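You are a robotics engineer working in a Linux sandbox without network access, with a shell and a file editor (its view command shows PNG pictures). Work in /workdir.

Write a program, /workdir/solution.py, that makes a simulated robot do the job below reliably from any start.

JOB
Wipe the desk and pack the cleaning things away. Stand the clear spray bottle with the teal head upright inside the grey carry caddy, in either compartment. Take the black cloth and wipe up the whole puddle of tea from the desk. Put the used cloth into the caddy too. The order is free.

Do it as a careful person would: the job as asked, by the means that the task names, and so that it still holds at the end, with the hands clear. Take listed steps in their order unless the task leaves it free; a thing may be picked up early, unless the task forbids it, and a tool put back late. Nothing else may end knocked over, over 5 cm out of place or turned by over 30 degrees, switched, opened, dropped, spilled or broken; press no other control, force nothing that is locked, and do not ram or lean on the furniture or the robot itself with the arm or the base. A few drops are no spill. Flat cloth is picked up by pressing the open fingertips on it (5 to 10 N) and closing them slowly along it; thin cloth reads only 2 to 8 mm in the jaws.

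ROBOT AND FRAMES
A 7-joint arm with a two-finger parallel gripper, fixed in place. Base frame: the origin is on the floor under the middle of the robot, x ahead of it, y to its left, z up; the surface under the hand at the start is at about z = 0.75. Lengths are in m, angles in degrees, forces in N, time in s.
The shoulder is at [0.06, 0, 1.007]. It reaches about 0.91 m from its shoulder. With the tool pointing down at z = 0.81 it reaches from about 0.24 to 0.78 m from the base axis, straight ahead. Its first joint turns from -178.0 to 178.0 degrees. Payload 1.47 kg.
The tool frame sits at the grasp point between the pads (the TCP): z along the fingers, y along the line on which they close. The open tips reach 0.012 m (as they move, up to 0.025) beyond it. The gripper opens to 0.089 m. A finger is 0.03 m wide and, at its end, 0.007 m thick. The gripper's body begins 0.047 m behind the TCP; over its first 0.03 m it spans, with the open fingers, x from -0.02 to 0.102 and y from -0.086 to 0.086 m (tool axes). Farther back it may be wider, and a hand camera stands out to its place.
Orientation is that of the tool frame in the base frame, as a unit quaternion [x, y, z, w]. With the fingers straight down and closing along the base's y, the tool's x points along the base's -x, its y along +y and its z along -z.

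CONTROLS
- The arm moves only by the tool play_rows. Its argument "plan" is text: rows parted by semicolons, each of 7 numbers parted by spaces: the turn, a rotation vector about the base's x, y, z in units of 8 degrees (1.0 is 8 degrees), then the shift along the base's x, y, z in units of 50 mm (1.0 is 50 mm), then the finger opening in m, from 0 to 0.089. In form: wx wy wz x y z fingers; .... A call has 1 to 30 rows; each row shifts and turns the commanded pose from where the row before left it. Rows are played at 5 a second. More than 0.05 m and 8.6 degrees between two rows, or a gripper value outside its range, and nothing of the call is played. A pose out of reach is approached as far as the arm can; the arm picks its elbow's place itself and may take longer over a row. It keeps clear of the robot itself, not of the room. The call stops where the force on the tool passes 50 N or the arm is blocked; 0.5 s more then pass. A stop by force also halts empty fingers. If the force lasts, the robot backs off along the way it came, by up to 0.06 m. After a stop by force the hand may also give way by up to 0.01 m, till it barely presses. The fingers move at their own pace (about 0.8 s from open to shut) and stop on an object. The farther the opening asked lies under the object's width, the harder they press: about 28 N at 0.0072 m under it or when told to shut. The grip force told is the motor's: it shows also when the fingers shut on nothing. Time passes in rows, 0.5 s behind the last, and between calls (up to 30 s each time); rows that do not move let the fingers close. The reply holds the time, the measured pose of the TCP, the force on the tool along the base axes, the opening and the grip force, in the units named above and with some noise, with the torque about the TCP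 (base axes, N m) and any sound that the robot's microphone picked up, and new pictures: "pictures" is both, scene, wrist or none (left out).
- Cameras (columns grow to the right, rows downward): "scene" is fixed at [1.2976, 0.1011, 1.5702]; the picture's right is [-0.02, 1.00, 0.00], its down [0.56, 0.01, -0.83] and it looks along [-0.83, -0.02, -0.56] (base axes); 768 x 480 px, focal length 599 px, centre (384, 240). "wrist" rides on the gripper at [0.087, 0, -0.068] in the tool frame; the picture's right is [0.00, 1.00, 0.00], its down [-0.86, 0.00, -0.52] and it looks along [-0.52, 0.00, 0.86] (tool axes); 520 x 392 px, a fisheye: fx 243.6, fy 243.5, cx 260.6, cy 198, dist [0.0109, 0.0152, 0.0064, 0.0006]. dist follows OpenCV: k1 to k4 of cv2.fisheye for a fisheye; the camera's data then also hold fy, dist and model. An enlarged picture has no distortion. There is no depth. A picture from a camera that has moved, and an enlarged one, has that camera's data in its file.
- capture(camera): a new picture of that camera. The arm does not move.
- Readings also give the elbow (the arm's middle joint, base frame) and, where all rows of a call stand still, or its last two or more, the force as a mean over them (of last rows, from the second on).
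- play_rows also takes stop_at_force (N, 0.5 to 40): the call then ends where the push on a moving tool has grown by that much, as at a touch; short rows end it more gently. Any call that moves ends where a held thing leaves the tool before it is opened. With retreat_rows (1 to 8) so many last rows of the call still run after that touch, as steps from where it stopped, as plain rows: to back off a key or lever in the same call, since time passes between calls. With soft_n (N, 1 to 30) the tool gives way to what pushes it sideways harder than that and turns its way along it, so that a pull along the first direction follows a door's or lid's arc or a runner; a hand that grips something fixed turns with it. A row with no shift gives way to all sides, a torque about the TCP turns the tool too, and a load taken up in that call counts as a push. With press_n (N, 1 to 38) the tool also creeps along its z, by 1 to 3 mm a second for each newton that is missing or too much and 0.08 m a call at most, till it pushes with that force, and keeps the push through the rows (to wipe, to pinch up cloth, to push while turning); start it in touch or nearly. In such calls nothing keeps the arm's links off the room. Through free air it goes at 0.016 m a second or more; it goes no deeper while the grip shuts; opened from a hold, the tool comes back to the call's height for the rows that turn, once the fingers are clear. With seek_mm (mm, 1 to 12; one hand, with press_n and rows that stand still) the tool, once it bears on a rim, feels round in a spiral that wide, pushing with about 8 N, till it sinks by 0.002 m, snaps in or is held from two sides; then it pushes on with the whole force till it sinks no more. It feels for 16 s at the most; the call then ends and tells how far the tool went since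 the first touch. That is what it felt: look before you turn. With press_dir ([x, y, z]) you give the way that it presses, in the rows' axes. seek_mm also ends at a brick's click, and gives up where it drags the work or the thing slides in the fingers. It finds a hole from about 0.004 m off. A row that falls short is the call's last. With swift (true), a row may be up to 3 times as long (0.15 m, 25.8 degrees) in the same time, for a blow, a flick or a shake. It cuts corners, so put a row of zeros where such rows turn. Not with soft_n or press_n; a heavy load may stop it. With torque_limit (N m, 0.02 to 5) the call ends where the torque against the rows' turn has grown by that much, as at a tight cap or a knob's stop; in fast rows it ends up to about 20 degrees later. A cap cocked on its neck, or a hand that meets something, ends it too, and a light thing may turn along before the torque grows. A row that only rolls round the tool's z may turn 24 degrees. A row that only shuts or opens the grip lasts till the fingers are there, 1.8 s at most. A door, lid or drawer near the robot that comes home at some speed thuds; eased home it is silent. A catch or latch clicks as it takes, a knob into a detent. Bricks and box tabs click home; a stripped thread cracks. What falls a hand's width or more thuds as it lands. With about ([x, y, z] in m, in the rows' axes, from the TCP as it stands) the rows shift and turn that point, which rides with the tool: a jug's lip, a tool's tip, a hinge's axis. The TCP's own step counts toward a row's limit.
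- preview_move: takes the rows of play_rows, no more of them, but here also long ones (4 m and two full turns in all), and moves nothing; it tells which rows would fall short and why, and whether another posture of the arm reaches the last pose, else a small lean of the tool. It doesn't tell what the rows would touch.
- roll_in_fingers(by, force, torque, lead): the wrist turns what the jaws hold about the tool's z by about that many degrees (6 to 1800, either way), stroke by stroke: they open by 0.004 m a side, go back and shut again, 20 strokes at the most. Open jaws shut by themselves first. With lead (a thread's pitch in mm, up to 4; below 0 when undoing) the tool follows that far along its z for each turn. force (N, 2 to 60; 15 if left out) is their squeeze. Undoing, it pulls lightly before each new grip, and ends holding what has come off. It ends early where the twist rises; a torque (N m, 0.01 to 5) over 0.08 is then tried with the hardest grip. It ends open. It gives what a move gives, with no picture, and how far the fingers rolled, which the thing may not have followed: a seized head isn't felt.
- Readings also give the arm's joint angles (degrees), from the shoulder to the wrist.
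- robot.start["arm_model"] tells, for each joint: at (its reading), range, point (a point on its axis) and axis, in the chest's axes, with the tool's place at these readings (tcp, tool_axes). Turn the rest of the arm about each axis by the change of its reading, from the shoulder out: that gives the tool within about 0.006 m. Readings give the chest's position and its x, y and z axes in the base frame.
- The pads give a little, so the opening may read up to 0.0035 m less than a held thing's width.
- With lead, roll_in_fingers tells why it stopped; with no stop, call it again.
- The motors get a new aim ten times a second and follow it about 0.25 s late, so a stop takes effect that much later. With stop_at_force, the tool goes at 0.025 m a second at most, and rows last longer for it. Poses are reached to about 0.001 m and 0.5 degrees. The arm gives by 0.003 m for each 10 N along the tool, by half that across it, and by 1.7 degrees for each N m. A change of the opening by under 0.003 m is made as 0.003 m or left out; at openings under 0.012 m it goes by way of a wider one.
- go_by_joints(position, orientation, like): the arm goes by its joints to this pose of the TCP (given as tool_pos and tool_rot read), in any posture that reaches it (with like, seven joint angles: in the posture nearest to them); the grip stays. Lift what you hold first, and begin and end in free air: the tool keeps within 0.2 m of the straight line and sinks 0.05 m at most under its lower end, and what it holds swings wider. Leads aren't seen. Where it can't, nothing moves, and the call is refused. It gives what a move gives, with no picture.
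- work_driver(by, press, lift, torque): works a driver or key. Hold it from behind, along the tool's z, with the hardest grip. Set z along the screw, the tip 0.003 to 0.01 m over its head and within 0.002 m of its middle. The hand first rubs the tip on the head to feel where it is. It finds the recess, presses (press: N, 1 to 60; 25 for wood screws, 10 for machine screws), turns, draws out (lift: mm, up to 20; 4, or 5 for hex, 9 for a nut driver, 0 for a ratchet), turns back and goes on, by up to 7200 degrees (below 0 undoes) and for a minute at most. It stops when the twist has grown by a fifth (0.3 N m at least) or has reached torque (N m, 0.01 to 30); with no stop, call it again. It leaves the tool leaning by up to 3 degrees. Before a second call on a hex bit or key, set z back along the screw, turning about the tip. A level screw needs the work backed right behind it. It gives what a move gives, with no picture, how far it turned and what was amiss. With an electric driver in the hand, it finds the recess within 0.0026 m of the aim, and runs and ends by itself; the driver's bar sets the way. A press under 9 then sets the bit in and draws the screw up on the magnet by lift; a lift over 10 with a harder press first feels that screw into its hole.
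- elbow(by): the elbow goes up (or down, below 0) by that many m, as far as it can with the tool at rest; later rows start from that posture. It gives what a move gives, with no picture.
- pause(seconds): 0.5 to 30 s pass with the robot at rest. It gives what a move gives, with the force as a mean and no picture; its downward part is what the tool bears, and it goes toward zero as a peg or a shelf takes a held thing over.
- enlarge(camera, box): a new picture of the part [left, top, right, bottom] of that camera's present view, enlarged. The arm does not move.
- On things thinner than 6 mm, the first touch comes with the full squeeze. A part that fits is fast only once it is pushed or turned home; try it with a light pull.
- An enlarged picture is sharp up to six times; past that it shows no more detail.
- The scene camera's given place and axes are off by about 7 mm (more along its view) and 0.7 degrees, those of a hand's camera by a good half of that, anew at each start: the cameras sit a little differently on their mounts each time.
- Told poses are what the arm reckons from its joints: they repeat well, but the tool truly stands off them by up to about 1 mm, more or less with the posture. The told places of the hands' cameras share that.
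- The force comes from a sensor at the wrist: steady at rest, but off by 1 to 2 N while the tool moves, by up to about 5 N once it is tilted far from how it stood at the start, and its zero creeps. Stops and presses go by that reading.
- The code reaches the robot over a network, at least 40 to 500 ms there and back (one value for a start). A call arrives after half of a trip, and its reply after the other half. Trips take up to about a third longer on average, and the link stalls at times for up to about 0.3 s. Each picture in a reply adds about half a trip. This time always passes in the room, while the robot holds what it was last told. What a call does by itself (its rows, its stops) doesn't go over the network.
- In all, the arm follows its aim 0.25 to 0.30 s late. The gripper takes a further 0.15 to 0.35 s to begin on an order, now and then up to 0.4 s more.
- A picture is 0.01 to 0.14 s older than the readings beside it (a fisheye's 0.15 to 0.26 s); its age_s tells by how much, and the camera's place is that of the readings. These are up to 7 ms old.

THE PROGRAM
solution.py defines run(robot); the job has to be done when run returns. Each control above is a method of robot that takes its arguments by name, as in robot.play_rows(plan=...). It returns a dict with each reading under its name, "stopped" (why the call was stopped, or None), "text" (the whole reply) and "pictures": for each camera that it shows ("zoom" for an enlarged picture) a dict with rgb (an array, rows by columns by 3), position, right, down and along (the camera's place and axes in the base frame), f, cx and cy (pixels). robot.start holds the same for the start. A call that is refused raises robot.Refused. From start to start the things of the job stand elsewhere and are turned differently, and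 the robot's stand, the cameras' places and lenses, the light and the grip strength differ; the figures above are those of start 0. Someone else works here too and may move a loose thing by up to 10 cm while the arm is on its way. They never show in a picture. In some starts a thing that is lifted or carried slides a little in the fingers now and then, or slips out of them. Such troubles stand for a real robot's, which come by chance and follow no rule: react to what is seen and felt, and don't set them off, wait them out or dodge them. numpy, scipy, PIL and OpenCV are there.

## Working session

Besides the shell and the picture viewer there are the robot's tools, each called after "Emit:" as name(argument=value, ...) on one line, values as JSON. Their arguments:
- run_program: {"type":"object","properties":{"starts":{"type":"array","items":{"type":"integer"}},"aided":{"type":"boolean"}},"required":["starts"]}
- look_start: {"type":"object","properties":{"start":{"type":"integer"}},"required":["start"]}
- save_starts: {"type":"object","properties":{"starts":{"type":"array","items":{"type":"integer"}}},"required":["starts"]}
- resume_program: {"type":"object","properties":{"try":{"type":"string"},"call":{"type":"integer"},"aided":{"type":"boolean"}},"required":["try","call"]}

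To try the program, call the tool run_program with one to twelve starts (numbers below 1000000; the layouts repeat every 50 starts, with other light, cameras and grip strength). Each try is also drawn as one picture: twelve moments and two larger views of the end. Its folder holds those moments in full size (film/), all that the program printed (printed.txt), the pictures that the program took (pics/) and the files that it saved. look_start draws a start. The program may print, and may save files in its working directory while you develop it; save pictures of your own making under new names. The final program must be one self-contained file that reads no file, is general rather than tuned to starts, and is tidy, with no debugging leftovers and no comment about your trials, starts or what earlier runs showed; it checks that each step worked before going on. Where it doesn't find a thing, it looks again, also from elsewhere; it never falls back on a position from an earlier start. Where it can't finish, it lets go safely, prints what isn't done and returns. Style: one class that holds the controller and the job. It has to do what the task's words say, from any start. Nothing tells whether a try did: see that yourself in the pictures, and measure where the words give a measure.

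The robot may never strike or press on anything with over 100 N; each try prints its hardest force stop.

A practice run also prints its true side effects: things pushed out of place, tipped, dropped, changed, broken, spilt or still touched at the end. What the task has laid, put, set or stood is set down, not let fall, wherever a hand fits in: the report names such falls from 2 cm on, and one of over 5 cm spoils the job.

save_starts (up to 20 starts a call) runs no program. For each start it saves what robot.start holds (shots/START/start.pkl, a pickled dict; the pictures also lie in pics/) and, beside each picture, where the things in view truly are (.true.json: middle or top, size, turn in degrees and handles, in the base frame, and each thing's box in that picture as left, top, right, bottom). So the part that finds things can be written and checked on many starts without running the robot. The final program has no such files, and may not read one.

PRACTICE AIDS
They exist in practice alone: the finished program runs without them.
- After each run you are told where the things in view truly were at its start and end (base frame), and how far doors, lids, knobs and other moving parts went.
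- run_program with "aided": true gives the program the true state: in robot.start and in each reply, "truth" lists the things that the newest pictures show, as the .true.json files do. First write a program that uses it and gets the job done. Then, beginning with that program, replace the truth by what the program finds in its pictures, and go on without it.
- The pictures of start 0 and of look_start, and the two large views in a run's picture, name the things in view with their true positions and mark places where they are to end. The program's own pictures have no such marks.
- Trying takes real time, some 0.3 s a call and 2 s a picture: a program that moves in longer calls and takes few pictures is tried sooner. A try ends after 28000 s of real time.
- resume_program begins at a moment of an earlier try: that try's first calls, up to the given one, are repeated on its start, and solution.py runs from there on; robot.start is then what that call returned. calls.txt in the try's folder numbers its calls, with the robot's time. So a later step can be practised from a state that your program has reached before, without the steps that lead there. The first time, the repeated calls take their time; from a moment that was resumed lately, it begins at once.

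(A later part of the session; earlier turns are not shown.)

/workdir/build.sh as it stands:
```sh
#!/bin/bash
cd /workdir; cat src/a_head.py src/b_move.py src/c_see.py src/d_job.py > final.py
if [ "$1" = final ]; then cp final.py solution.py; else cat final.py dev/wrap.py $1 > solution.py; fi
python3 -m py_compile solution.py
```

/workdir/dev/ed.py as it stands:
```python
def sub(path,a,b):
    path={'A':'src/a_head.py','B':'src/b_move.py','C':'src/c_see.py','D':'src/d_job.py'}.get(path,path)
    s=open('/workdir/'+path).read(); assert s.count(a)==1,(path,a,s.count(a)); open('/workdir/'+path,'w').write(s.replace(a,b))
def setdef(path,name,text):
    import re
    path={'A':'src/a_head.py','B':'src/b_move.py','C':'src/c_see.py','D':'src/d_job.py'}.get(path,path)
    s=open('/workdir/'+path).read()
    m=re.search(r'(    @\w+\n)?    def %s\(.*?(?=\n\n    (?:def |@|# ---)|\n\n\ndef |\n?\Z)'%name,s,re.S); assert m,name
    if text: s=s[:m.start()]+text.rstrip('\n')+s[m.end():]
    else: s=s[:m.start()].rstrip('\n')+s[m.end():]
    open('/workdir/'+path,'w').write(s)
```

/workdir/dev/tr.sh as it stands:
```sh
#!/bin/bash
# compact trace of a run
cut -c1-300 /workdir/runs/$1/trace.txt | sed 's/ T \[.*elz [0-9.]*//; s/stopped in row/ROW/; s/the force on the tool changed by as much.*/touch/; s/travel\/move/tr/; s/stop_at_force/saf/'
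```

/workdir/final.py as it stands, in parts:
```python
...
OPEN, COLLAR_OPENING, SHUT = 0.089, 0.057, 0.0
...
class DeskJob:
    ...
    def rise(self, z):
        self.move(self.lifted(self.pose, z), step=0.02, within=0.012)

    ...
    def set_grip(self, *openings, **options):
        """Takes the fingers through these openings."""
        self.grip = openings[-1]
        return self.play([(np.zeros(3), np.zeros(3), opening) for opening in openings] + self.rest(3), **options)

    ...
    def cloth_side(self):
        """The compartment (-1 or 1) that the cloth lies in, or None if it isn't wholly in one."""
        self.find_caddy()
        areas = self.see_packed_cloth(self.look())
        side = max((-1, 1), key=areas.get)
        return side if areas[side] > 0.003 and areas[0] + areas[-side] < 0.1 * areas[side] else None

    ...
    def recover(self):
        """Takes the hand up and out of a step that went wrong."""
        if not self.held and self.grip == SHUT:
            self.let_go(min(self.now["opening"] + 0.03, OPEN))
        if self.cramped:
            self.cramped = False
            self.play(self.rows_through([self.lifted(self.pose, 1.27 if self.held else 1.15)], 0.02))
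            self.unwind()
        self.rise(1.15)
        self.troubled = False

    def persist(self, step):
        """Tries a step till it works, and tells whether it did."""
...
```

View /workdir/runs/028_start257/film.png

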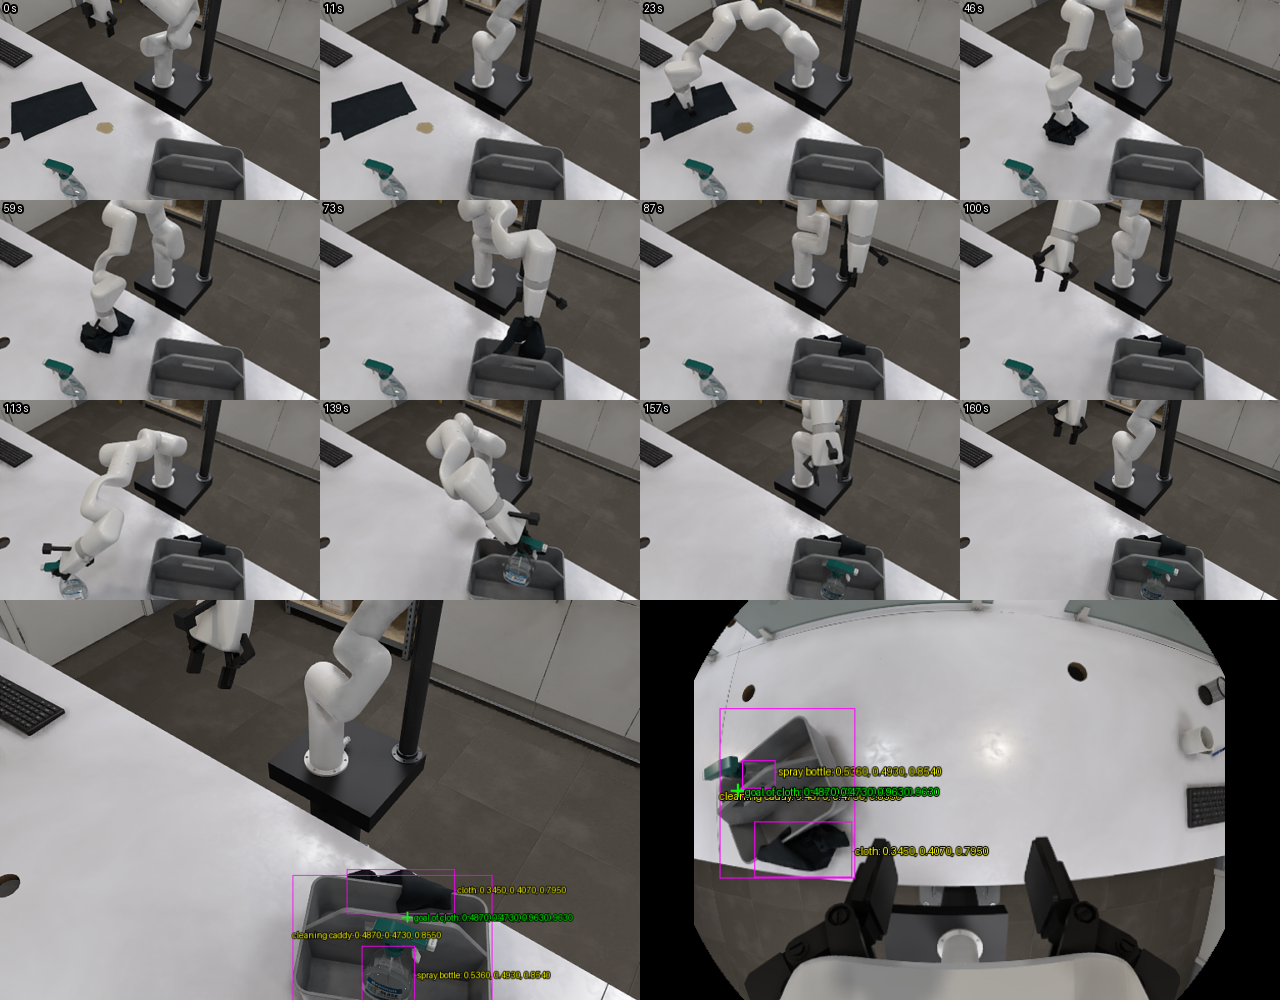

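```bash
cd /workdir && cat dev/logv.py; python3 dev/logv.py 392 3 028_start257:6 028_start251:7,13 028_start254:7,8 028_start263:7; for r in 028_start254 028_start260 028_start263; do echo == $r; dev/tr.sh $r | sed -n '/FAULT/,/pack_bottle/p' | grep -v "  pic " | head -40 | cut -c1-170; done
```

```text
import sys; sys.path.insert(0,'/workdir/dev')
from util import *
# usage: logv.py height cols run[:i,j,k] ...
H=int(sys.argv[1]); cols=int(sys.argv[2]); ims=[];lb=[]
for a in sys.argv[3:]:
    r,_,sel=a.partition(':'); L=pickle.load(open('/workdir/runs/'+r+'/log.pkl','rb'))
    idx=range(len(L)) if not sel else ([int(x) for x in sel.split(',')] if sel[0] in '-0123456789' else [i for i,(t,l) in enumerate(L) if sel in t])
    for i in idx:
        t,l=L[i]
        for k,c in l['pictures'].items():
            im=bgr(c); s=min(H/im.shape[0],H*1.33/im.shape[1]); ims.append(cv2.resize(im,None,fx=s,fy=s,interpolation=cv2.INTER_AREA)); lb.append('%s:%d %s'%(r.split('start')[1],i,t.split('/')[0]))
mont(ims,'/workdir/v/a.png',cols,1,lb)
== 028_start254
FAULT drape handle
94.2 pack_cloth/lower_cloth/move  0.464 0.520 1.111 -32 -0 10 F [0.7, -0.1, -0.2] o 0.0 22.2  
97.4 recover/let_go/set_grip  0.464 0.520 1.111 -32 -0 10 F [0.2, -0.3, -0.2] o 0.03 0.1  
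98.9 recover/rise/move  0.452 0.504 1.150 -32 0 10 F [0.5, 0.0, -0.1] o 0.03 0.1  
    recover None
102.1 pack_cloth/cloth_side/find_caddy/search/tr  0.390 0.417 1.206 52 20 -0 F [0.8, -0.1, -0.4] o 0.03 0.1  
    TRUTH cloth [0.428, 0.46, 0.948] None None 0.995
    see_caddy [0.428, 0.459, 148.507]
    see_packed_cloth {-1: 0.0161, 0: 0.0, 1: 0.0135}
106.5 pack_cloth/pick_cloth/set_grip  0.389 0.417 1.206 52 20 -0 F [1.0, -0.2, -0.2] o 0.0884 0.1  
111.4 pack_cloth/pick_cloth/find_cloth/search/tr  0.480 -0.300 1.206 -35 20 0 F [-1.0, -0.1, -1.1] o 0.0884 0.0  
    see_cloth [0.484, 0.733, 0.75] 76 area 0.009
117.6 pack_cloth/pick_cloth/find_cloth/search/tr  0.402 0.588 1.199 60 27 -0 F [1.7, 0.3, -0.2] o 0.0884 0.0  
    see_cloth [0.418, 0.391, 0.75] 56 area 0.033
120.0 pack_cloth/pick_cloth/find_caddy/search/tr  0.392 0.413 1.205 51 20 0 F [1.1, 0.2, -0.6] o 0.0888 0.1  
    see_caddy [0.428, 0.46, 148.417]
    pinch_on_caddy [0.471, 0.434, 0.98, 58.417, 0.0, 0.0]
123.9 pack_cloth/pick_cloth/tr  0.471 0.434 1.060 59 -0 0 F [-0.3, 0.1, 0.3] o 0.0884 0.1  
128.4 pack_cloth/pick_cloth/pinch/feel {'saf': 4.0} 0.472 0.434 0.979 59 0 0 F [0.1, 0.4, 2.9] o 0.0888 0.9 ROW 5: touch
129.9 pack_cloth/pick_cloth/pinch {'press_n': 7.0} 0.471 0.435 0.977 59 0 1 F [-1.1, 0.8, 6.0] o 0.0896 2.1  
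135.7 pack_cloth/pick_cloth/pinch/set_grip {'press_n': 7.0} 0.471 0.435 0.993 59 0 0 F [-0.8, 0.5, 7.9] o 0.01 25.3  
139.7 pack_cloth/pick_cloth/pinch/rise/move  0.396 0.354 1.245 59 -0 0 F [-0.2, 0.2, -0.6] o 0.0092 23.7  
141.8 pack_cloth/lower_cloth/go_over_caddy/tr  0.396 0.354 1.246 50 -0 0 F [-0.3, 0.3, -0.2] o 0.0092 24.1  
144.9 pack_cloth/lower_cloth/go_over_caddy/tr  0.387 0.395 1.099 -32 0 10 F [0.4, -0.1, -0.5] o 0.0088 21.9  
    TRUTH cloth [0.399, 0.401, 1.009] None None 1.105
    see_caddy [0.427, 0.462, 148.184]
150.1 pack_cloth/lower_cloth/move  0.387 0.397 0.991 -32 0 10 F [0.5, 0.1, -0.8] o 0.0088 22.2  
156.2 pack_cloth/lower_cloth/feel {'saf': 6.0} 0.386 0.397 0.860 -32 -0 10 F [0.6, -0.2, -0.3] o 0.0088 22.1  
158.9 pack_cloth/lower_cloth/let_go/set_grip  0.386 0.397 0.860 -32 -0 10 F [0.6, 0.0, 0.0] o 0.0289 0.0  
161.9 pack_cloth/lower_cloth/rise/move  0.386 0.397 1.050 -32 -0 10 F [0.3, -0.1, -0.1] o 0.0289 0.2  
164.2 pack_cloth/lower_cloth/set_grip  0.386 0.397 1.050 -32 -0 10 F [0.5, 0.1, -0.1] o 0.0888 0.0  
167.4 pack_cloth/cloth_side/find_caddy/search/tr  0.390 0.417 1.206 51 20 -0 F [0.9, -0.4, -0.4] o 0.0888 0.1  
    TRUTH cloth [0.392, 0.404, 0.781] None None 0.823
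    see_caddy [0.428, 0.459, 148.395]
    see_packed_cloth {-1: 0.0, 0: 0.0, 1: 0.0107}
169.9 pack_bottle/bottle_packed/find_caddy/search/tr  0.392 0.413 1.205 51 20 0 F [0.7, -0.3, -0.1] o 0.0888 0.1  
== 028_start260
FAULT drape handle
90.0 pack_cloth/lower_cloth/move  0.510 0.415 1.110 72 0 -10 F [0.1, 0.1, 0.5] o 0.0 20.8  
93.4 recover/let_go/set_grip  0.510 0.415 1.110 72 0 -10 F [0.0, 0.0, 0.7] o 0.0299 0.1  
94.8 recover/rise/move  0.510 0.415 1.150 72 0 -10 F [-0.6, 0.0, 0.8] o 0.0299 0.1  
    recover None
96.8 pack_cloth/cloth_side/find_caddy/search/tr  0.402 0.373 1.206 48 20 0 F [0.1, 0.8, 1.2] o 0.0299 0.0  
    TRUTH cloth [0.45, 0.433, 0.944] None None 0.991
    see_caddy [0.443, 0.423, 72.705]
    see_packed_cloth {-1: 0.0151, 0: 0.0, 1: 0.0133}
101.1 pack_cloth/pick_cloth/set_grip  0.402 0.373 1.206 48 20 0 F [0.3, 0.8, 0.7] o 0.0884 0.0  
106.1 pack_cloth/pick_cloth/find_cloth/search/tr  0.542 -0.350 1.205 -36 20 0 F [0.0, 0.6, 0.7] o 0.0884 0.0  
    see_cloth None
109.6 pack_cloth/pick_cloth/find_cloth/search/tr  0.419 -0.001 1.251 0 32 -0 F [-0.6, 1.4, 0.8] o 0.0884 0.0  
    see_cloth [0.463, 0.652, 0.75] 68 area 0.038
114.2 pack_cloth/pick_cloth/find_cloth/search/tr  0.405 0.557 1.204 58 24 0 F [0.2, 0.3, 0.3] o 0.0884 0.0  
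    see_cloth [0.46, 0.385, 0.75] 72 area 0.035
116.7 pack_cloth/pick_cloth/find_caddy/search/tr  0.404 0.379 1.206 48 20 0 F [0.5, 0.5, -0.1] o 0.0884 0.0  
    see_caddy [0.442, 0.423, 72.425]
    pinch_on_caddy [0.436, 0.404, 0.98, 162.425, 0.0, 0.0]
122.9 pack_cloth/pick_cloth/tr  0.436 0.405 1.061 163 0 -0 F [-0.6, -0.1, 0.3] o 0.0884 0.1  
127.4 pack_cloth/pick_cloth/pinch/feel {'saf': 4.0} 0.436 0.404 0.979 162 0 -0 F [-0.3, -0.5, 3.2] o 0.0887 1.2 ROW 5: touch
129.0 pack_cloth/pick_cloth/pinch {'press_n': 7.0} 0.436 0.405 0.977 162 -0 -1 F [0.4, 0.6, 5.4] o 0.0891 1.8  
134.4 pack_cloth/pick_cloth/pinch/set_grip {'press_n': 7.0} 0.436 0.406 0.994 162 -0 -1 F [-1.1, 0.6, 7.7] o 0.0136 28.2  
138.2 pack_cloth/pick_cloth/pinch/rise/move  0.395 0.360 1.246 162 -0 0 F [-0.3, -0.1, 0.1] o 0.0122 25.8  
141.8 pack_cloth/lower_cloth/go_over_caddy/tr  0.395 0.360 1.246 81 -0 0 F [-0.5, -0.1, -0.2] o 0.0109 20.8  
144.1 pack_cloth/lower_cloth/go_over_caddy/tr  0.369 0.447 1.099 73 -0 -10 F [-0.7, 0.5, 0.0] o 0.0109 20.9  
    TRUTH cloth [0.382, 0.442, 1.044] None None 1.114
    see_caddy [0.44, 0.42, 71.953]
149.2 pack_cloth/lower_cloth/move  0.367 0.444 0.991 72 0 -10 F [-0.5, 0.6, 0.2] o 0.0109 20.7  
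155.3 pack_cloth/lower_cloth/feel {'saf': 6.0} 0.366 0.444 0.860 72 -0 -10 F [-0.7, 0.2, 0.6] o 0.0109 20.9  
158.7 pack_cloth/lower_cloth/let_go/set_grip  0.367 0.444 0.860 72 -0 -10 F [-0.8, 0.1, 1.1] o 0.0313 0.1  
161.7 pack_cloth/lower_cloth/rise/move  0.367 0.444 1.050 72 0 -10 F [-0.5, 0.4, 0.3] o 0.0313 0.0  
164.0 pack_cloth/lower_cloth/set_grip  0.367 0.443 1.050 72 0 -10 F [-0.4, -0.1, 0.6] o 0.0887 0.0  
166.1 pack_cloth/cloth_side/find_caddy/search/tr  0.401 0.377 1.207 48 20 -0 F [0.2, 0.4, 0.2] o 0.0887 0.0  
    TRUTH cloth [0.376, 0.433, 0.789] None None 0.855
    see_caddy [0.443, 0.423, 72.317]
    see_packed_cloth {-1: 0.0, 0: 0.0, 1: 0.0102}
168.7 pack_bottle/bottle_packed/find_caddy/search/tr  0.404 0.379 1.206 48 20 0 F [0.2, 0.1, 0.2] o 0.0887 0.0  
== 028_start263
FAULT drape handle
90.3 pack_cloth/lower_cloth/move  0.541 0.318 1.110 1 -0 10 F [-0.2, 0.1, 0.1] o 0.0 22.0  
93.9 recover/let_go/set_grip  0.541 0.318 1.110 1 -0 10 F [-0.1, 0.1, 0.2] o 0.03 0.1  
95.4 recover/rise/move  0.541 0.318 1.150 1 -0 10 F [-0.1, 0.1, -0.1] o 0.03 0.1  
    recover None
97.6 pack_cloth/cloth_side/find_caddy/search/tr  0.479 0.225 1.207 28 20 -0 F [-0.2, -0.1, 0.0] o 0.03 0.0  
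    TRUTH cloth [0.539, 0.258, 0.944] None None 1.004
    see_caddy [0.536, 0.25, 180.828]
    see_packed_cloth {-1: 0.0125, 0: 0.0, 1: 0.0101}
102.4 pack_cloth/pick_cloth/set_grip  0.479 0.225 1.206 28 20 -0 F [-0.1, 0.0, -0.2] o 0.0883 0.0  
106.9 pack_cloth/pick_cloth/find_cloth/search/tr  0.483 -0.391 1.206 -43 20 -0 F [-0.2, -0.1, 0.1] o 0.0883 0.1  
    see_cloth [0.637, 0.568, 0.75] 77 area 0.023
113.5 pack_cloth/pick_cloth/find_cloth/search/tr  0.532 0.466 1.200 44 26 0 F [-0.3, -0.1, 0.2] o 0.0883 0.1  
    see_cloth [0.466, 0.166, 0.75] 54 area 0.014
116.9 pack_cloth/pick_cloth/find_caddy/search/tr  0.484 0.222 1.206 28 20 -0 F [-0.2, -0.1, 0.2] o 0.0883 0.0  
    see_caddy [0.536, 0.25, 180.782]
    pinch_on_caddy [0.566, 0.25, 0.98, -89.218, 0.0, 0.0]
123.4 pack_cloth/pick_cloth/tr  0.565 0.251 1.061 -89 -0 0 F [-0.2, 0.2, 0.2] o 0.0883 0.0  
128.0 pack_cloth/pick_cloth/pinch/feel {'saf': 4.0} 0.566 0.251 0.978 -89 -0 0 F [0.2, 0.2, 2.3] o 0.0888 0.6 ROW 5: touch
129.8 pack_cloth/pick_cloth/pinch {'press_n': 7.0} 0.566 0.251 0.977 -89 0 -0 F [-1.4, 0.3, 6.9] o 0.0893 1.8  
134.8 pack_cloth/pick_cloth/pinch/set_grip {'press_n': 7.0} 0.567 0.251 0.989 -89 0 -0 F [0.2, 0.2, 2.1] o 0.0439 0.3 ROW 11: the held thing left the tool; the commanded 
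137.2 pack_cloth/pick_cloth/pinch {'press_n': 7.0} 0.567 0.252 0.989 -89 -0 0 F [-0.4, -0.1, 6.3] o 0.0439 1.0  
142.4 pack_cloth/pick_cloth/pinch/set_grip {'press_n': 7.0} 0.567 0.252 0.991 -89 0 -0 F [-0.4, 0.0, 6.7] o 0.0103 25.1  
146.3 pack_cloth/pick_cloth/pinch/rise/move  0.495 0.216 1.246 -89 0 -0 F [-0.1, 0.1, -0.1] o 0.0101 24.6  
150.5 pack_cloth/lower_cloth/go_over_caddy/tr  0.536 0.173 1.100 1 0 10 F [-0.2, 0.2, -0.4] o 0.0091 21.6  
    TRUTH cloth [0.527, 0.172, 1.053] None None 1.114
    see_caddy None
155.0 pack_cloth/lower_cloth/go_over_caddy/find_caddy/search/tr  0.596 0.010 1.206 28 20 -0 F [-0.2, -0.1, -0.5] o 0.0089 20.9  
    TRUTH cloth [0.603, 0.006, 1.158] None None 1.226
    see_caddy [0.534, 0.255, 180.805]
159.4 pack_cloth/lower_cloth/go_over_caddy/tr  0.535 0.178 1.100 1 -0 10 F [0.0, 0.3, -0.3] o 0.0089 20.7  
    TRUTH cloth [0.524, 0.178, 1.053] None None 1.114
    see_caddy None
164.8 pack_cloth/lower_cloth/move  0.535 0.179 0.990 1 -0 10 F [0.0, 0.3, -0.4] o 0.0089 21.4  
170.9 pack_cloth/lower_cloth/feel {'saf': 6.0} 0.535 0.179 0.860 1 -0 10 F [-0.1, 0.3, -0.3] o 0.0089 21.2  
174.4 pack_cloth/lower_cloth/let_go/set_grip  0.535 0.178 0.861 1 0 10 F [-0.1, 0.2, 0.1] o 0.0293 0.2  
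177.6 pack_cloth/lower_cloth/rise/move  0.536 0.178 1.049 1 -0 10 F [-0.2, 0.0, 0.1] o 0.0293 0.0  
180.3 pack_cloth/lower_cloth/set_grip  0.536 0.178 1.049 1 -0 10 F [0.0, 0.1, 0.1] o 0.0888 0.1  
182.5 pack_cloth/cloth_side/find_caddy/search/tr  0.482 0.228 1.207 28 20 -0 F [-0.1, 0.1, 0.0] o 0.0888 0.0  
    TRUTH cloth [0.523, 0.186, 0.784] None None 0.846
```

View /workdir/v/a.png

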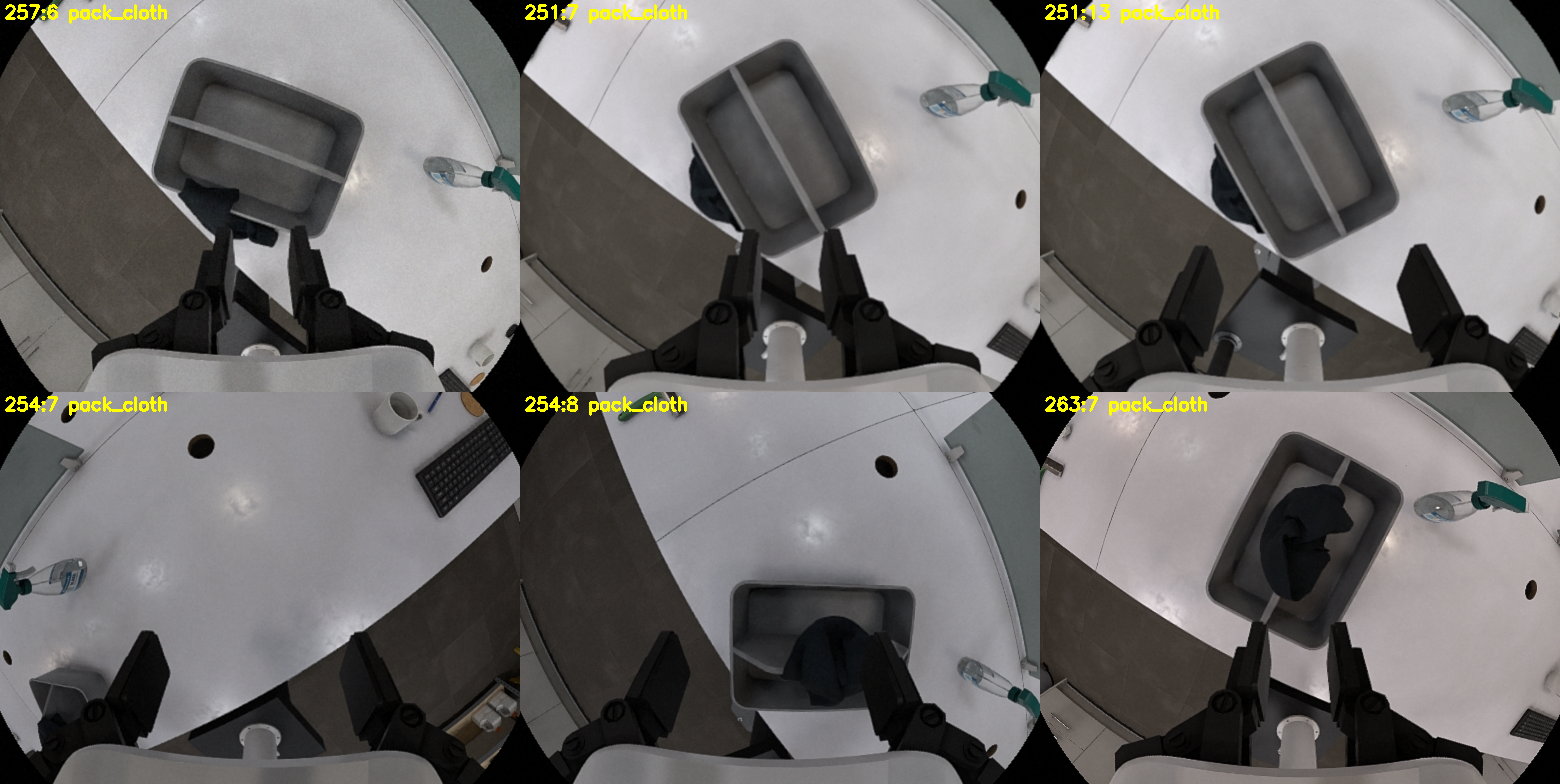

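```bash
cd /workdir && python3 - <<'E'
import glob,re,numpy as np
A=[]
for f in sorted(glob.glob('runs/*/trace.txt')):
    L=open(f).read().splitlines()
    for i,l in enumerate(L):
        if 'see_packed_cloth {' in l and 'cloth_side' in L[i-1]:
            d=eval(l.split('see_packed_cloth')[1]); m=max(d[-1],d[1]); A.append((m,d[0],min(d[-1],d[1]),f.split('/')[1]))
A.sort()
print(len(A)); 
for a in A:
    if a[0]>0 and (a[0]<0.0095 or a[1]>0 or a[2]>0): print(a)
E
```

```text
98
(0.0043, 0.0001, 0.0, '028_start257')
(0.0092, 0.0, 0.0, '026_start221')
(0.0112, 0.0006, 0.0, '010_start50')
(0.0114, 0.0, 0.0001, '012_start2004')
(0.012, 0.0006, 0.0, '012_start100001')
(0.0125, 0.0, 0.0101, '028_start263')
(0.0138, 0.0, 0.0008, '011_start105')
(0.0151, 0.0, 0.0133, '028_start260')
(0.0161, 0.0, 0.0135, '028_start254')
(0.0162, 0.0078, 0.0015, '013_start151')
(0.0165, 0.008, 0.0014, '013_start151')
(0.0165, 0.0082, 0.0013, '013_start151')
(0.0166, 0.0085, 0.0011, '013_start151')
(0.0168, 0.0086, 0.0016, '013_start151')
```

```bash
cd /workdir/dev && cat > e.py <<'E'
from ed import *
sub('D',"areas[side] > 0.003 and","areas[side] > 0.006 and")
sub('D',"""        self.rise(1.15)
        self.troubled = False""","""        self.rise(1.15)
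        if not self.held:
            self.set_grip(OPEN)
        self.troubled = False""")
E
python3 e.py; cd ..; cp dev/fault.py v/f.py; echo "_inject([('caddy','tea_left',0),('caddy','clasp_bottle',0),('bottle','pick_bottle/set_grip',0),('cloth','pick_cloth/set_grip',0)])" >> v/f.py; ./build.sh v/f.py
```

```text
(no output)
```

Emit:
run_program(starts=[300,302,305,308,311,314,317,319,322,325,328,331], aided=true)

```text
start 300: the program ran to its end; ended at 171 s after 73 calls; force stops 0; side effects: none; picture: runs/029_start300/film.png
truly, at the start (base frame, m): spray bottle middle [0.764, 0.119, 0.85], turned -71.0 degrees; cleaning caddy middle [0.606, 0.389, 0.855], turned -12.0 degrees; cloth middle [0.521, -0.335, 0.752], its own corners [[0.391, -0.14, 0.751], [0.44, -0.154, 0.751], [0.745, -0.36, 0.751], [0.731, -0.278, 0.751]], 54% lying open
truly, at the end (base frame, m): spray bottle middle [0.581, 0.457, 0.854], turned -12.0 degrees; cleaning caddy middle [0.606, 0.389, 0.855], turned -12.0 degrees; cloth middle [0.584, 0.332, 0.786], its own corners [[0.583, 0.387, 0.756], [0.582, 0.33, 0.755], [0.6, 0.357, 0.755], [0.683, 0.366, 0.833]], 11% lying open
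truly, parts that move: spray nozzle turns from 0 (shut) to 90 (open) degrees: 0 at the start, 0 to 0 on the way, 0 at the end; spray trigger turns from 0 (shut) to 19 (open) degrees: -0 at the start, -0 to -0 on the way, -0 at the end
FAULT bottle pick_bottle/set_grip [-0.06 -0.05] 4
pack_bottle: the bottle isn't where it was
Done.

start 302: the program ran to its end; ended at 158 s after 66 calls; force stops 0; side effects: none; picture: runs/029_start302/film.png
truly, at the start (base frame, m): spray bottle middle [0.814, 0.019, 0.85], turned -71.0 degrees; cleaning caddy middle [0.442, 0.336, 0.855], turned 30.0 degrees; cloth middle [0.571, -0.435, 0.752], its own corners [[0.441, -0.24, 0.751], [0.49, -0.254, 0.751], [0.795, -0.46, 0.751], [0.781, -0.378, 0.751]], 54% lying open
truly, at the end (base frame, m): spray bottle middle [0.419, 0.382, 0.854], turned 31.0 degrees; cleaning caddy middle [0.442, 0.336, 0.855], turned 30.0 degrees; cloth middle [0.468, 0.285, 0.787], its own corners [[0.389, 0.254, 0.755], [0.386, 0.265, 0.757], [0.463, 0.315, 0.755], [0.455, 0.336, 0.813]], 12% lying open
truly, parts that move: spray nozzle turns from 0 (shut) to 90 (open) degrees: 0 at the start, 0 to 0 on the way, 0 at the end; spray trigger turns from 0 (shut) to 19 (open) degrees: -0 at the start, -0 to -0 on the way, -0 at the end
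FAULT caddy clasp_bottle [0.05 0.05] 2
Done.

start 305: the program ran to its end; ended at 175 s after 71 calls; force stops 0; side effects: none; picture: runs/029_start305/film.png
truly, at the start (base frame, m): spray bottle middle [0.764, 0.069, 0.85], turned -71.0 degrees; cleaning caddy middle [0.405, 0.413, 0.855], turned -7.0 degrees; cloth middle [0.521, -0.386, 0.752], its own corners [[0.391, -0.19, 0.751], [0.44, -0.204, 0.751], [0.745, -0.411, 0.751], [0.731, -0.328, 0.751]], 54% lying open
truly, at the end (base frame, m): spray bottle middle [0.408, 0.472, 0.854], turned -8.0 degrees; cleaning caddy middle [0.405, 0.413, 0.855], turned -7.0 degrees; cloth middle [0.373, 0.358, 0.787], its own corners [[0.331, 0.393, 0.755], [0.351, 0.398, 0.755], [0.408, 0.372, 0.755], [0.466, 0.398, 0.776]], 11% lying open
truly, parts that move: spray nozzle turns from 0 (shut) to 90 (open) degrees: 0 at the start, 0 to 0 on the way, 0 at the end; spray trigger turns from 0 (shut) to 19 (open) degrees: -0 at the start, -0 to -0 on the way, -0 at the end
FAULT bottle pick_bottle/set_grip [0.02 0.04] -12
pack_bottle: the bottle isn't where it was
Done.

start 308: the program ran to its end; ended at 197 s after 84 calls; force stops 0; side effects: none; picture: runs/029_start308/film.png
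truly, at the start (base frame, m): spray bottle middle [0.764, 0.119, 0.85], turned -71.0 degrees; cleaning caddy middle [0.427, 0.226, 0.855], turned -161.0 degrees; cloth middle [0.521, -0.336, 0.752], its own corners [[0.391, -0.14, 0.751], [0.44, -0.154, 0.751], [0.745, -0.361, 0.751], [0.731, -0.278, 0.751]], 54% lying open
truly, at the end (base frame, m): spray bottle middle [0.449, 0.294, 0.854], turned 20.0 degrees; cleaning caddy middle [0.427, 0.226, 0.855], turned -161.0 degrees; cloth middle [0.445, 0.161, 0.788], its own corners [[0.415, 0.194, 0.755], [0.433, 0.157, 0.758], [0.431, 0.194, 0.755], [0.441, 0.174, 0.755]], 11% lying open; spray head middle [0.454, 0.296, 0.888], turned 20.0 degrees; spray nozzle middle [0.505, 0.314, 0.999], turned to 0.0 degrees (shut 0.0, open 90.0); spray trigger middle [0.483, 0.306, 0.964], turned to -0.0 degrees (shut 0.0, open 19.0)
truly, parts that move: spray nozzle turns from 0 (shut) to 90 (open) degrees: 0 at the start, 0 to 0 on the way, 0 at the end; spray trigger turns from 0 (shut) to 19 (open) degrees: -0 at the start, -0 to -0 on the way, -0 at the end
FAULT bottle pick_bottle/set_grip [ 0.07 -0.07] 4
pack_bottle: the bottle isn't where it was
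Done.

start 311: the program ran to its end; ended at 185 s after 74 calls; force stops 0; side effects: none; picture: runs/029_start311/film.png
truly, at the start (base frame, m): spray bottle middle [0.764, 0.069, 0.85], turned -71.0 degrees; cleaning caddy middle [0.392, 0.395, 0.855], turned 74.0 degrees; cloth middle [0.521, -0.386, 0.752], its own corners [[0.391, -0.19, 0.751], [0.44, -0.204, 0.751], [0.745, -0.411, 0.751], [0.731, -0.328, 0.751]], 54% lying open
truly, at the end (base frame, m): spray bottle middle [0.439, 0.377, 0.854], turned 72.0 degrees; cleaning caddy middle [0.392, 0.395, 0.855], turned 74.0 degrees; cloth middle [0.296, 0.394, 0.798], its own corners [[0.334, 0.406, 0.778], [0.238, 0.303, 0.751], [0.241, 0.302, 0.779], [0.331, 0.461, 0.798]], 11% lying open
truly, parts that move: spray nozzle turns from 0 (shut) to 90 (open) degrees: 0 at the start, 0 to 0 on the way, 0 at the end; spray trigger turns from 0 (shut) to 19 (open) degrees: -0 at the start, -0 to -0 on the way, -0 at the end
FAULT bottle pick_bottle/set_grip [-0.07 -0.02] -8
pack_bottle: the bottle isn't where it was
Done.

start 314: the program ran to its end; ended at 203 s after 79 calls; force stops 0; side effects: none; picture: runs/029_start314/film.png
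truly, at the start (base frame, m): spray bottle middle [0.764, 0.069, 0.85], turned -71.0 degrees; cleaning caddy middle [0.399, 0.217, 0.855], turned -10.0 degrees; cloth middle [0.521, -0.385, 0.752], its own corners [[0.391, -0.19, 0.751], [0.44, -0.204, 0.751], [0.745, -0.41, 0.751], [0.731, -0.328, 0.751]], 54% lying open
truly, at the end (base frame, m): spray bottle middle [0.406, 0.268, 0.854], turned -9.0 degrees; cleaning caddy middle [0.399, 0.217, 0.855], turned -9.0 degrees; cloth middle [0.371, 0.165, 0.784], its own corners [[0.336, 0.22, 0.764], [0.364, 0.17, 0.755], [0.462, 0.174, 0.76], [0.388, 0.212, 0.755]], 11% lying open; spray nozzle middle [0.464, 0.259, 0.999], turned to 0.0 degrees (shut 0.0, open 90.0); spray head middle [0.411, 0.267, 0.888], turned -9.0 degrees; spray trigger middle [0.442, 0.262, 0.964], turned to -0.0 degrees (shut 0.0, open 19.0)
truly, parts that move: spray nozzle turns from 0 (shut) to 90 (open) degrees: 0 at the start, 0 to 0 on the way, 0 at the end; spray trigger turns from 0 (shut) to 19 (open) degrees: -0 at the start, -0 to -0 on the way, -0 at the end
FAULT bottle pick_bottle/set_grip [-0.05 -0.08] -2
pack_bottle: the bottle isn't where it was
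Done.

start 317: the program ran to its end; ended at 197 s after 87 calls; force stops 0; side effects: none; picture: runs/029_start317/film.png
truly, at the start (base frame, m): spray bottle middle [0.764, 0.119, 0.85], turned -71.0 degrees; cleaning caddy middle [0.627, 0.401, 0.855], turned 106.0 degrees; cloth middle [0.521, -0.336, 0.752], its own corners [[0.391, -0.14, 0.751], [0.44, -0.154, 0.751], [0.745, -0.361, 0.751], [0.731, -0.278, 0.751]], 54% lying open
truly, at the end (base frame, m): spray bottle middle [0.683, 0.388, 0.854], turned 83.0 degrees; cleaning caddy middle [0.627, 0.401, 0.855], turned 106.0 degrees; cloth middle [0.559, 0.397, 0.79], its own corners [[0.528, 0.368, 0.755], [0.564, 0.365, 0.755], [0.522, 0.377, 0.758], [0.519, 0.377, 0.76]], 12% lying open
truly, parts that move: spray nozzle turns from 0 (shut) to 90 (open) degrees: 0 at the start, 0 to 0 on the way, 0 at the end; spray trigger turns from 0 (shut) to 19 (open) degrees: -0 at the start, -0 to -0 on the way, -0 at the end
FAULT bottle pick_bottle/set_grip [-0.    0.08] -12
pack_bottle: the bottle isn't where it was
Done.

start 319: the program ran to its end; ended at 179 s after 71 calls; force stops 0; side effects: none; picture: runs/029_start319/film.png
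truly, at the start (base frame, m): spray bottle middle [0.764, 0.069, 0.85], turned -71.0 degrees; cleaning caddy middle [0.416, 0.316, 0.855], turned -97.0 degrees; cloth middle [0.521, -0.385, 0.752], its own corners [[0.391, -0.19, 0.751], [0.44, -0.204, 0.751], [0.745, -0.41, 0.751], [0.731, -0.328, 0.751]], 54% lying open
truly, at the end (base frame, m): spray bottle middle [0.466, 0.312, 0.854], turned 83.0 degrees; cleaning caddy middle [0.416, 0.316, 0.855], turned -96.0 degrees; cloth middle [0.347, 0.322, 0.79], its own corners [[0.325, 0.334, 0.755], [0.355, 0.328, 0.759], [0.317, 0.312, 0.757], [0.302, 0.299, 0.76]], 11% lying open; spray head middle [0.467, 0.316, 0.888], turned 83.0 degrees
truly, parts that move: spray nozzle turns from 0 (shut) to 90 (open) degrees: 0 at the start, 0 to 0 on the way, 0 at the end; spray trigger turns from 0 (shut) to 19 (open) degrees: -0 at the start, -0 to -0 on the way, -0 at the end
FAULT cloth pick_cloth/set_grip [ 0.07 -0.05] -3
Done.

start 322: the program ran to its end; ended at 172 s after 77 calls; force stops 0; side effects: none; picture: runs/029_start322/film.png
truly, at the start (base frame, m): spray bottle middle [0.764, 0.119, 0.85], turned -71.0 degrees; cleaning caddy middle [0.436, 0.261, 0.855], turned -141.0 degrees; cloth middle [0.521, -0.336, 0.752], its own corners [[0.391, -0.14, 0.751], [0.44, -0.154, 0.751], [0.745, -0.361, 0.751], [0.731, -0.278, 0.751]], 54% lying open
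truly, at the end (base frame, m): spray bottle middle [0.485, 0.213, 0.854], turned 43.0 degrees; cleaning caddy middle [0.436, 0.261, 0.855], turned -141.0 degrees; cloth middle [0.384, 0.309, 0.787], its own corners [[0.333, 0.304, 0.755], [0.341, 0.318, 0.758], [0.39, 0.341, 0.755], [0.383, 0.322, 0.755]], 10% lying open; spray head middle [0.489, 0.216, 0.888], turned 43.0 degrees; spray nozzle middle [0.528, 0.253, 0.999], turned to 0.0 degrees (shut 0.0, open 90.0); spray trigger middle [0.512, 0.237, 0.964], turned to -0.0 degrees (shut 0.0, open 19.0)
truly, parts that move: spray nozzle turns from 0 (shut) to 90 (open) degrees: 0 at the start, 0 to 0 on the way, 0 at the end; spray trigger turns from 0 (shut) to 19 (open) degrees: -0 at the start, -0 to -0 on the way, -0 at the end
FAULT bottle pick_bottle/set_grip [ 0.01 -0.06] 13
pack_bottle: the bottle isn't where it was
Done.

start 325: the program ran to its end; ended at 158 s after 73 calls; force stops 0; side effects: none; picture: runs/029_start325/film.png
truly, at the start (base frame, m): spray bottle middle [0.764, 0.019, 0.85], turned -71.0 degrees; cleaning caddy middle [0.483, 0.285, 0.855], turned 61.0 degrees; cloth middle [0.521, -0.436, 0.752], its own corners [[0.39, -0.24, 0.751], [0.44, -0.254, 0.751], [0.745, -0.461, 0.751], [0.731, -0.378, 0.751]], 54% lying open
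truly, at the end (base frame, m): spray bottle middle [0.534, 0.252, 0.854], turned 61.0 degrees; cleaning caddy middle [0.483, 0.285, 0.855], turned 61.0 degrees; cloth middle [0.425, 0.315, 0.788], its own corners [[0.379, 0.306, 0.755], [0.405, 0.311, 0.757], [0.432, 0.412, 0.757], [0.412, 0.369, 0.755]], 11% lying open; spray head middle [0.536, 0.256, 0.888], turned 61.0 degrees; spray nozzle middle [0.563, 0.303, 0.999], turned to 0.0 degrees (shut 0.0, open 90.0); spray trigger middle [0.552, 0.284, 0.964], turned to -0.0 degrees (shut 0.0, open 19.0)
truly, parts that move: spray nozzle turns from 0 (shut) to 90 (open) degrees: 0 at the start, 0 to 0 on the way, 0 at the end; spray trigger turns from 0 (shut) to 19 (open) degrees: -0 at the start, -0 to -0 on the way, -0 at the end
FAULT cloth pick_cloth/set_grip [0.02 0.05] -14
Done.

start 328: the program ran to its end; ended at 166 s after 78 calls; force stops 0; side effects: none; picture: runs/029_start328/film.png
truly, at the start (base frame, m): spray bottle middle [0.764, 0.019, 0.85], turned -71.0 degrees; cleaning caddy middle [0.592, 0.378, 0.855], turned 57.0 degrees; cloth middle [0.521, -0.436, 0.752], its own corners [[0.39, -0.24, 0.751], [0.44, -0.254, 0.751], [0.745, -0.461, 0.751], [0.731, -0.378, 0.751]], 54% lying open
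truly, at the end (base frame, m): spray bottle middle [0.632, 0.346, 0.854], turned 56.0 degrees; cleaning caddy middle [0.592, 0.378, 0.855], turned 57.0 degrees; cloth middle [0.516, 0.423, 0.802], its own corners [[0.51, 0.443, 0.826], [0.452, 0.434, 0.792], [0.421, 0.332, 0.823], [0.535, 0.463, 0.78]], 11% lying open
truly, parts that move: spray nozzle turns from 0 (shut) to 90 (open) degrees: 0 at the start, 0 to 0 on the way, 0 at the end; spray trigger turns from 0 (shut) to 19 (open) degrees: -0 at the start, -0 to -0 on the way, -0 at the end
FAULT bottle pick_bottle/set_grip [-0.07  0.02] -5
pack_bottle: the bottle isn't where it was
Done.

start 331: the program ran to its end; ended at 167 s after 76 calls; force stops 0; side effects: none; picture: runs/029_start331/film.png
truly, at the start (base frame, m): spray bottle middle [0.764, 0.069, 0.85], turned -71.0 degrees; cleaning caddy middle [0.551, 0.361, 0.855], turned 177.0 degrees; cloth middle [0.521, -0.386, 0.752], its own corners [[0.391, -0.19, 0.751], [0.44, -0.204, 0.751], [0.745, -0.411, 0.751], [0.731, -0.328, 0.751]], 54% lying open
truly, at the end (base frame, m): spray bottle middle [0.564, 0.413, 0.854], turned -4.0 degrees; cleaning caddy middle [0.551, 0.361, 0.855], turned 177.0 degrees; cloth middle [0.535, 0.298, 0.785], its own corners [[0.465, 0.316, 0.755], [0.508, 0.32, 0.763], [0.573, 0.328, 0.755], [0.535, 0.329, 0.756]], 10% lying open
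truly, parts that move: spray nozzle turns from 0 (shut) to 90 (open) degrees: 0 at the start, 0 to 0 on the way, 0 at the end; spray trigger turns from 0 (shut) to 19 (open) degrees: -0 at the start, -0 to -0 on the way, -0 at the end
FAULT bottle pick_bottle/set_grip [ 0.03 -0.05] -13
pack_bottle: the bottle isn't where it was
Done.
```

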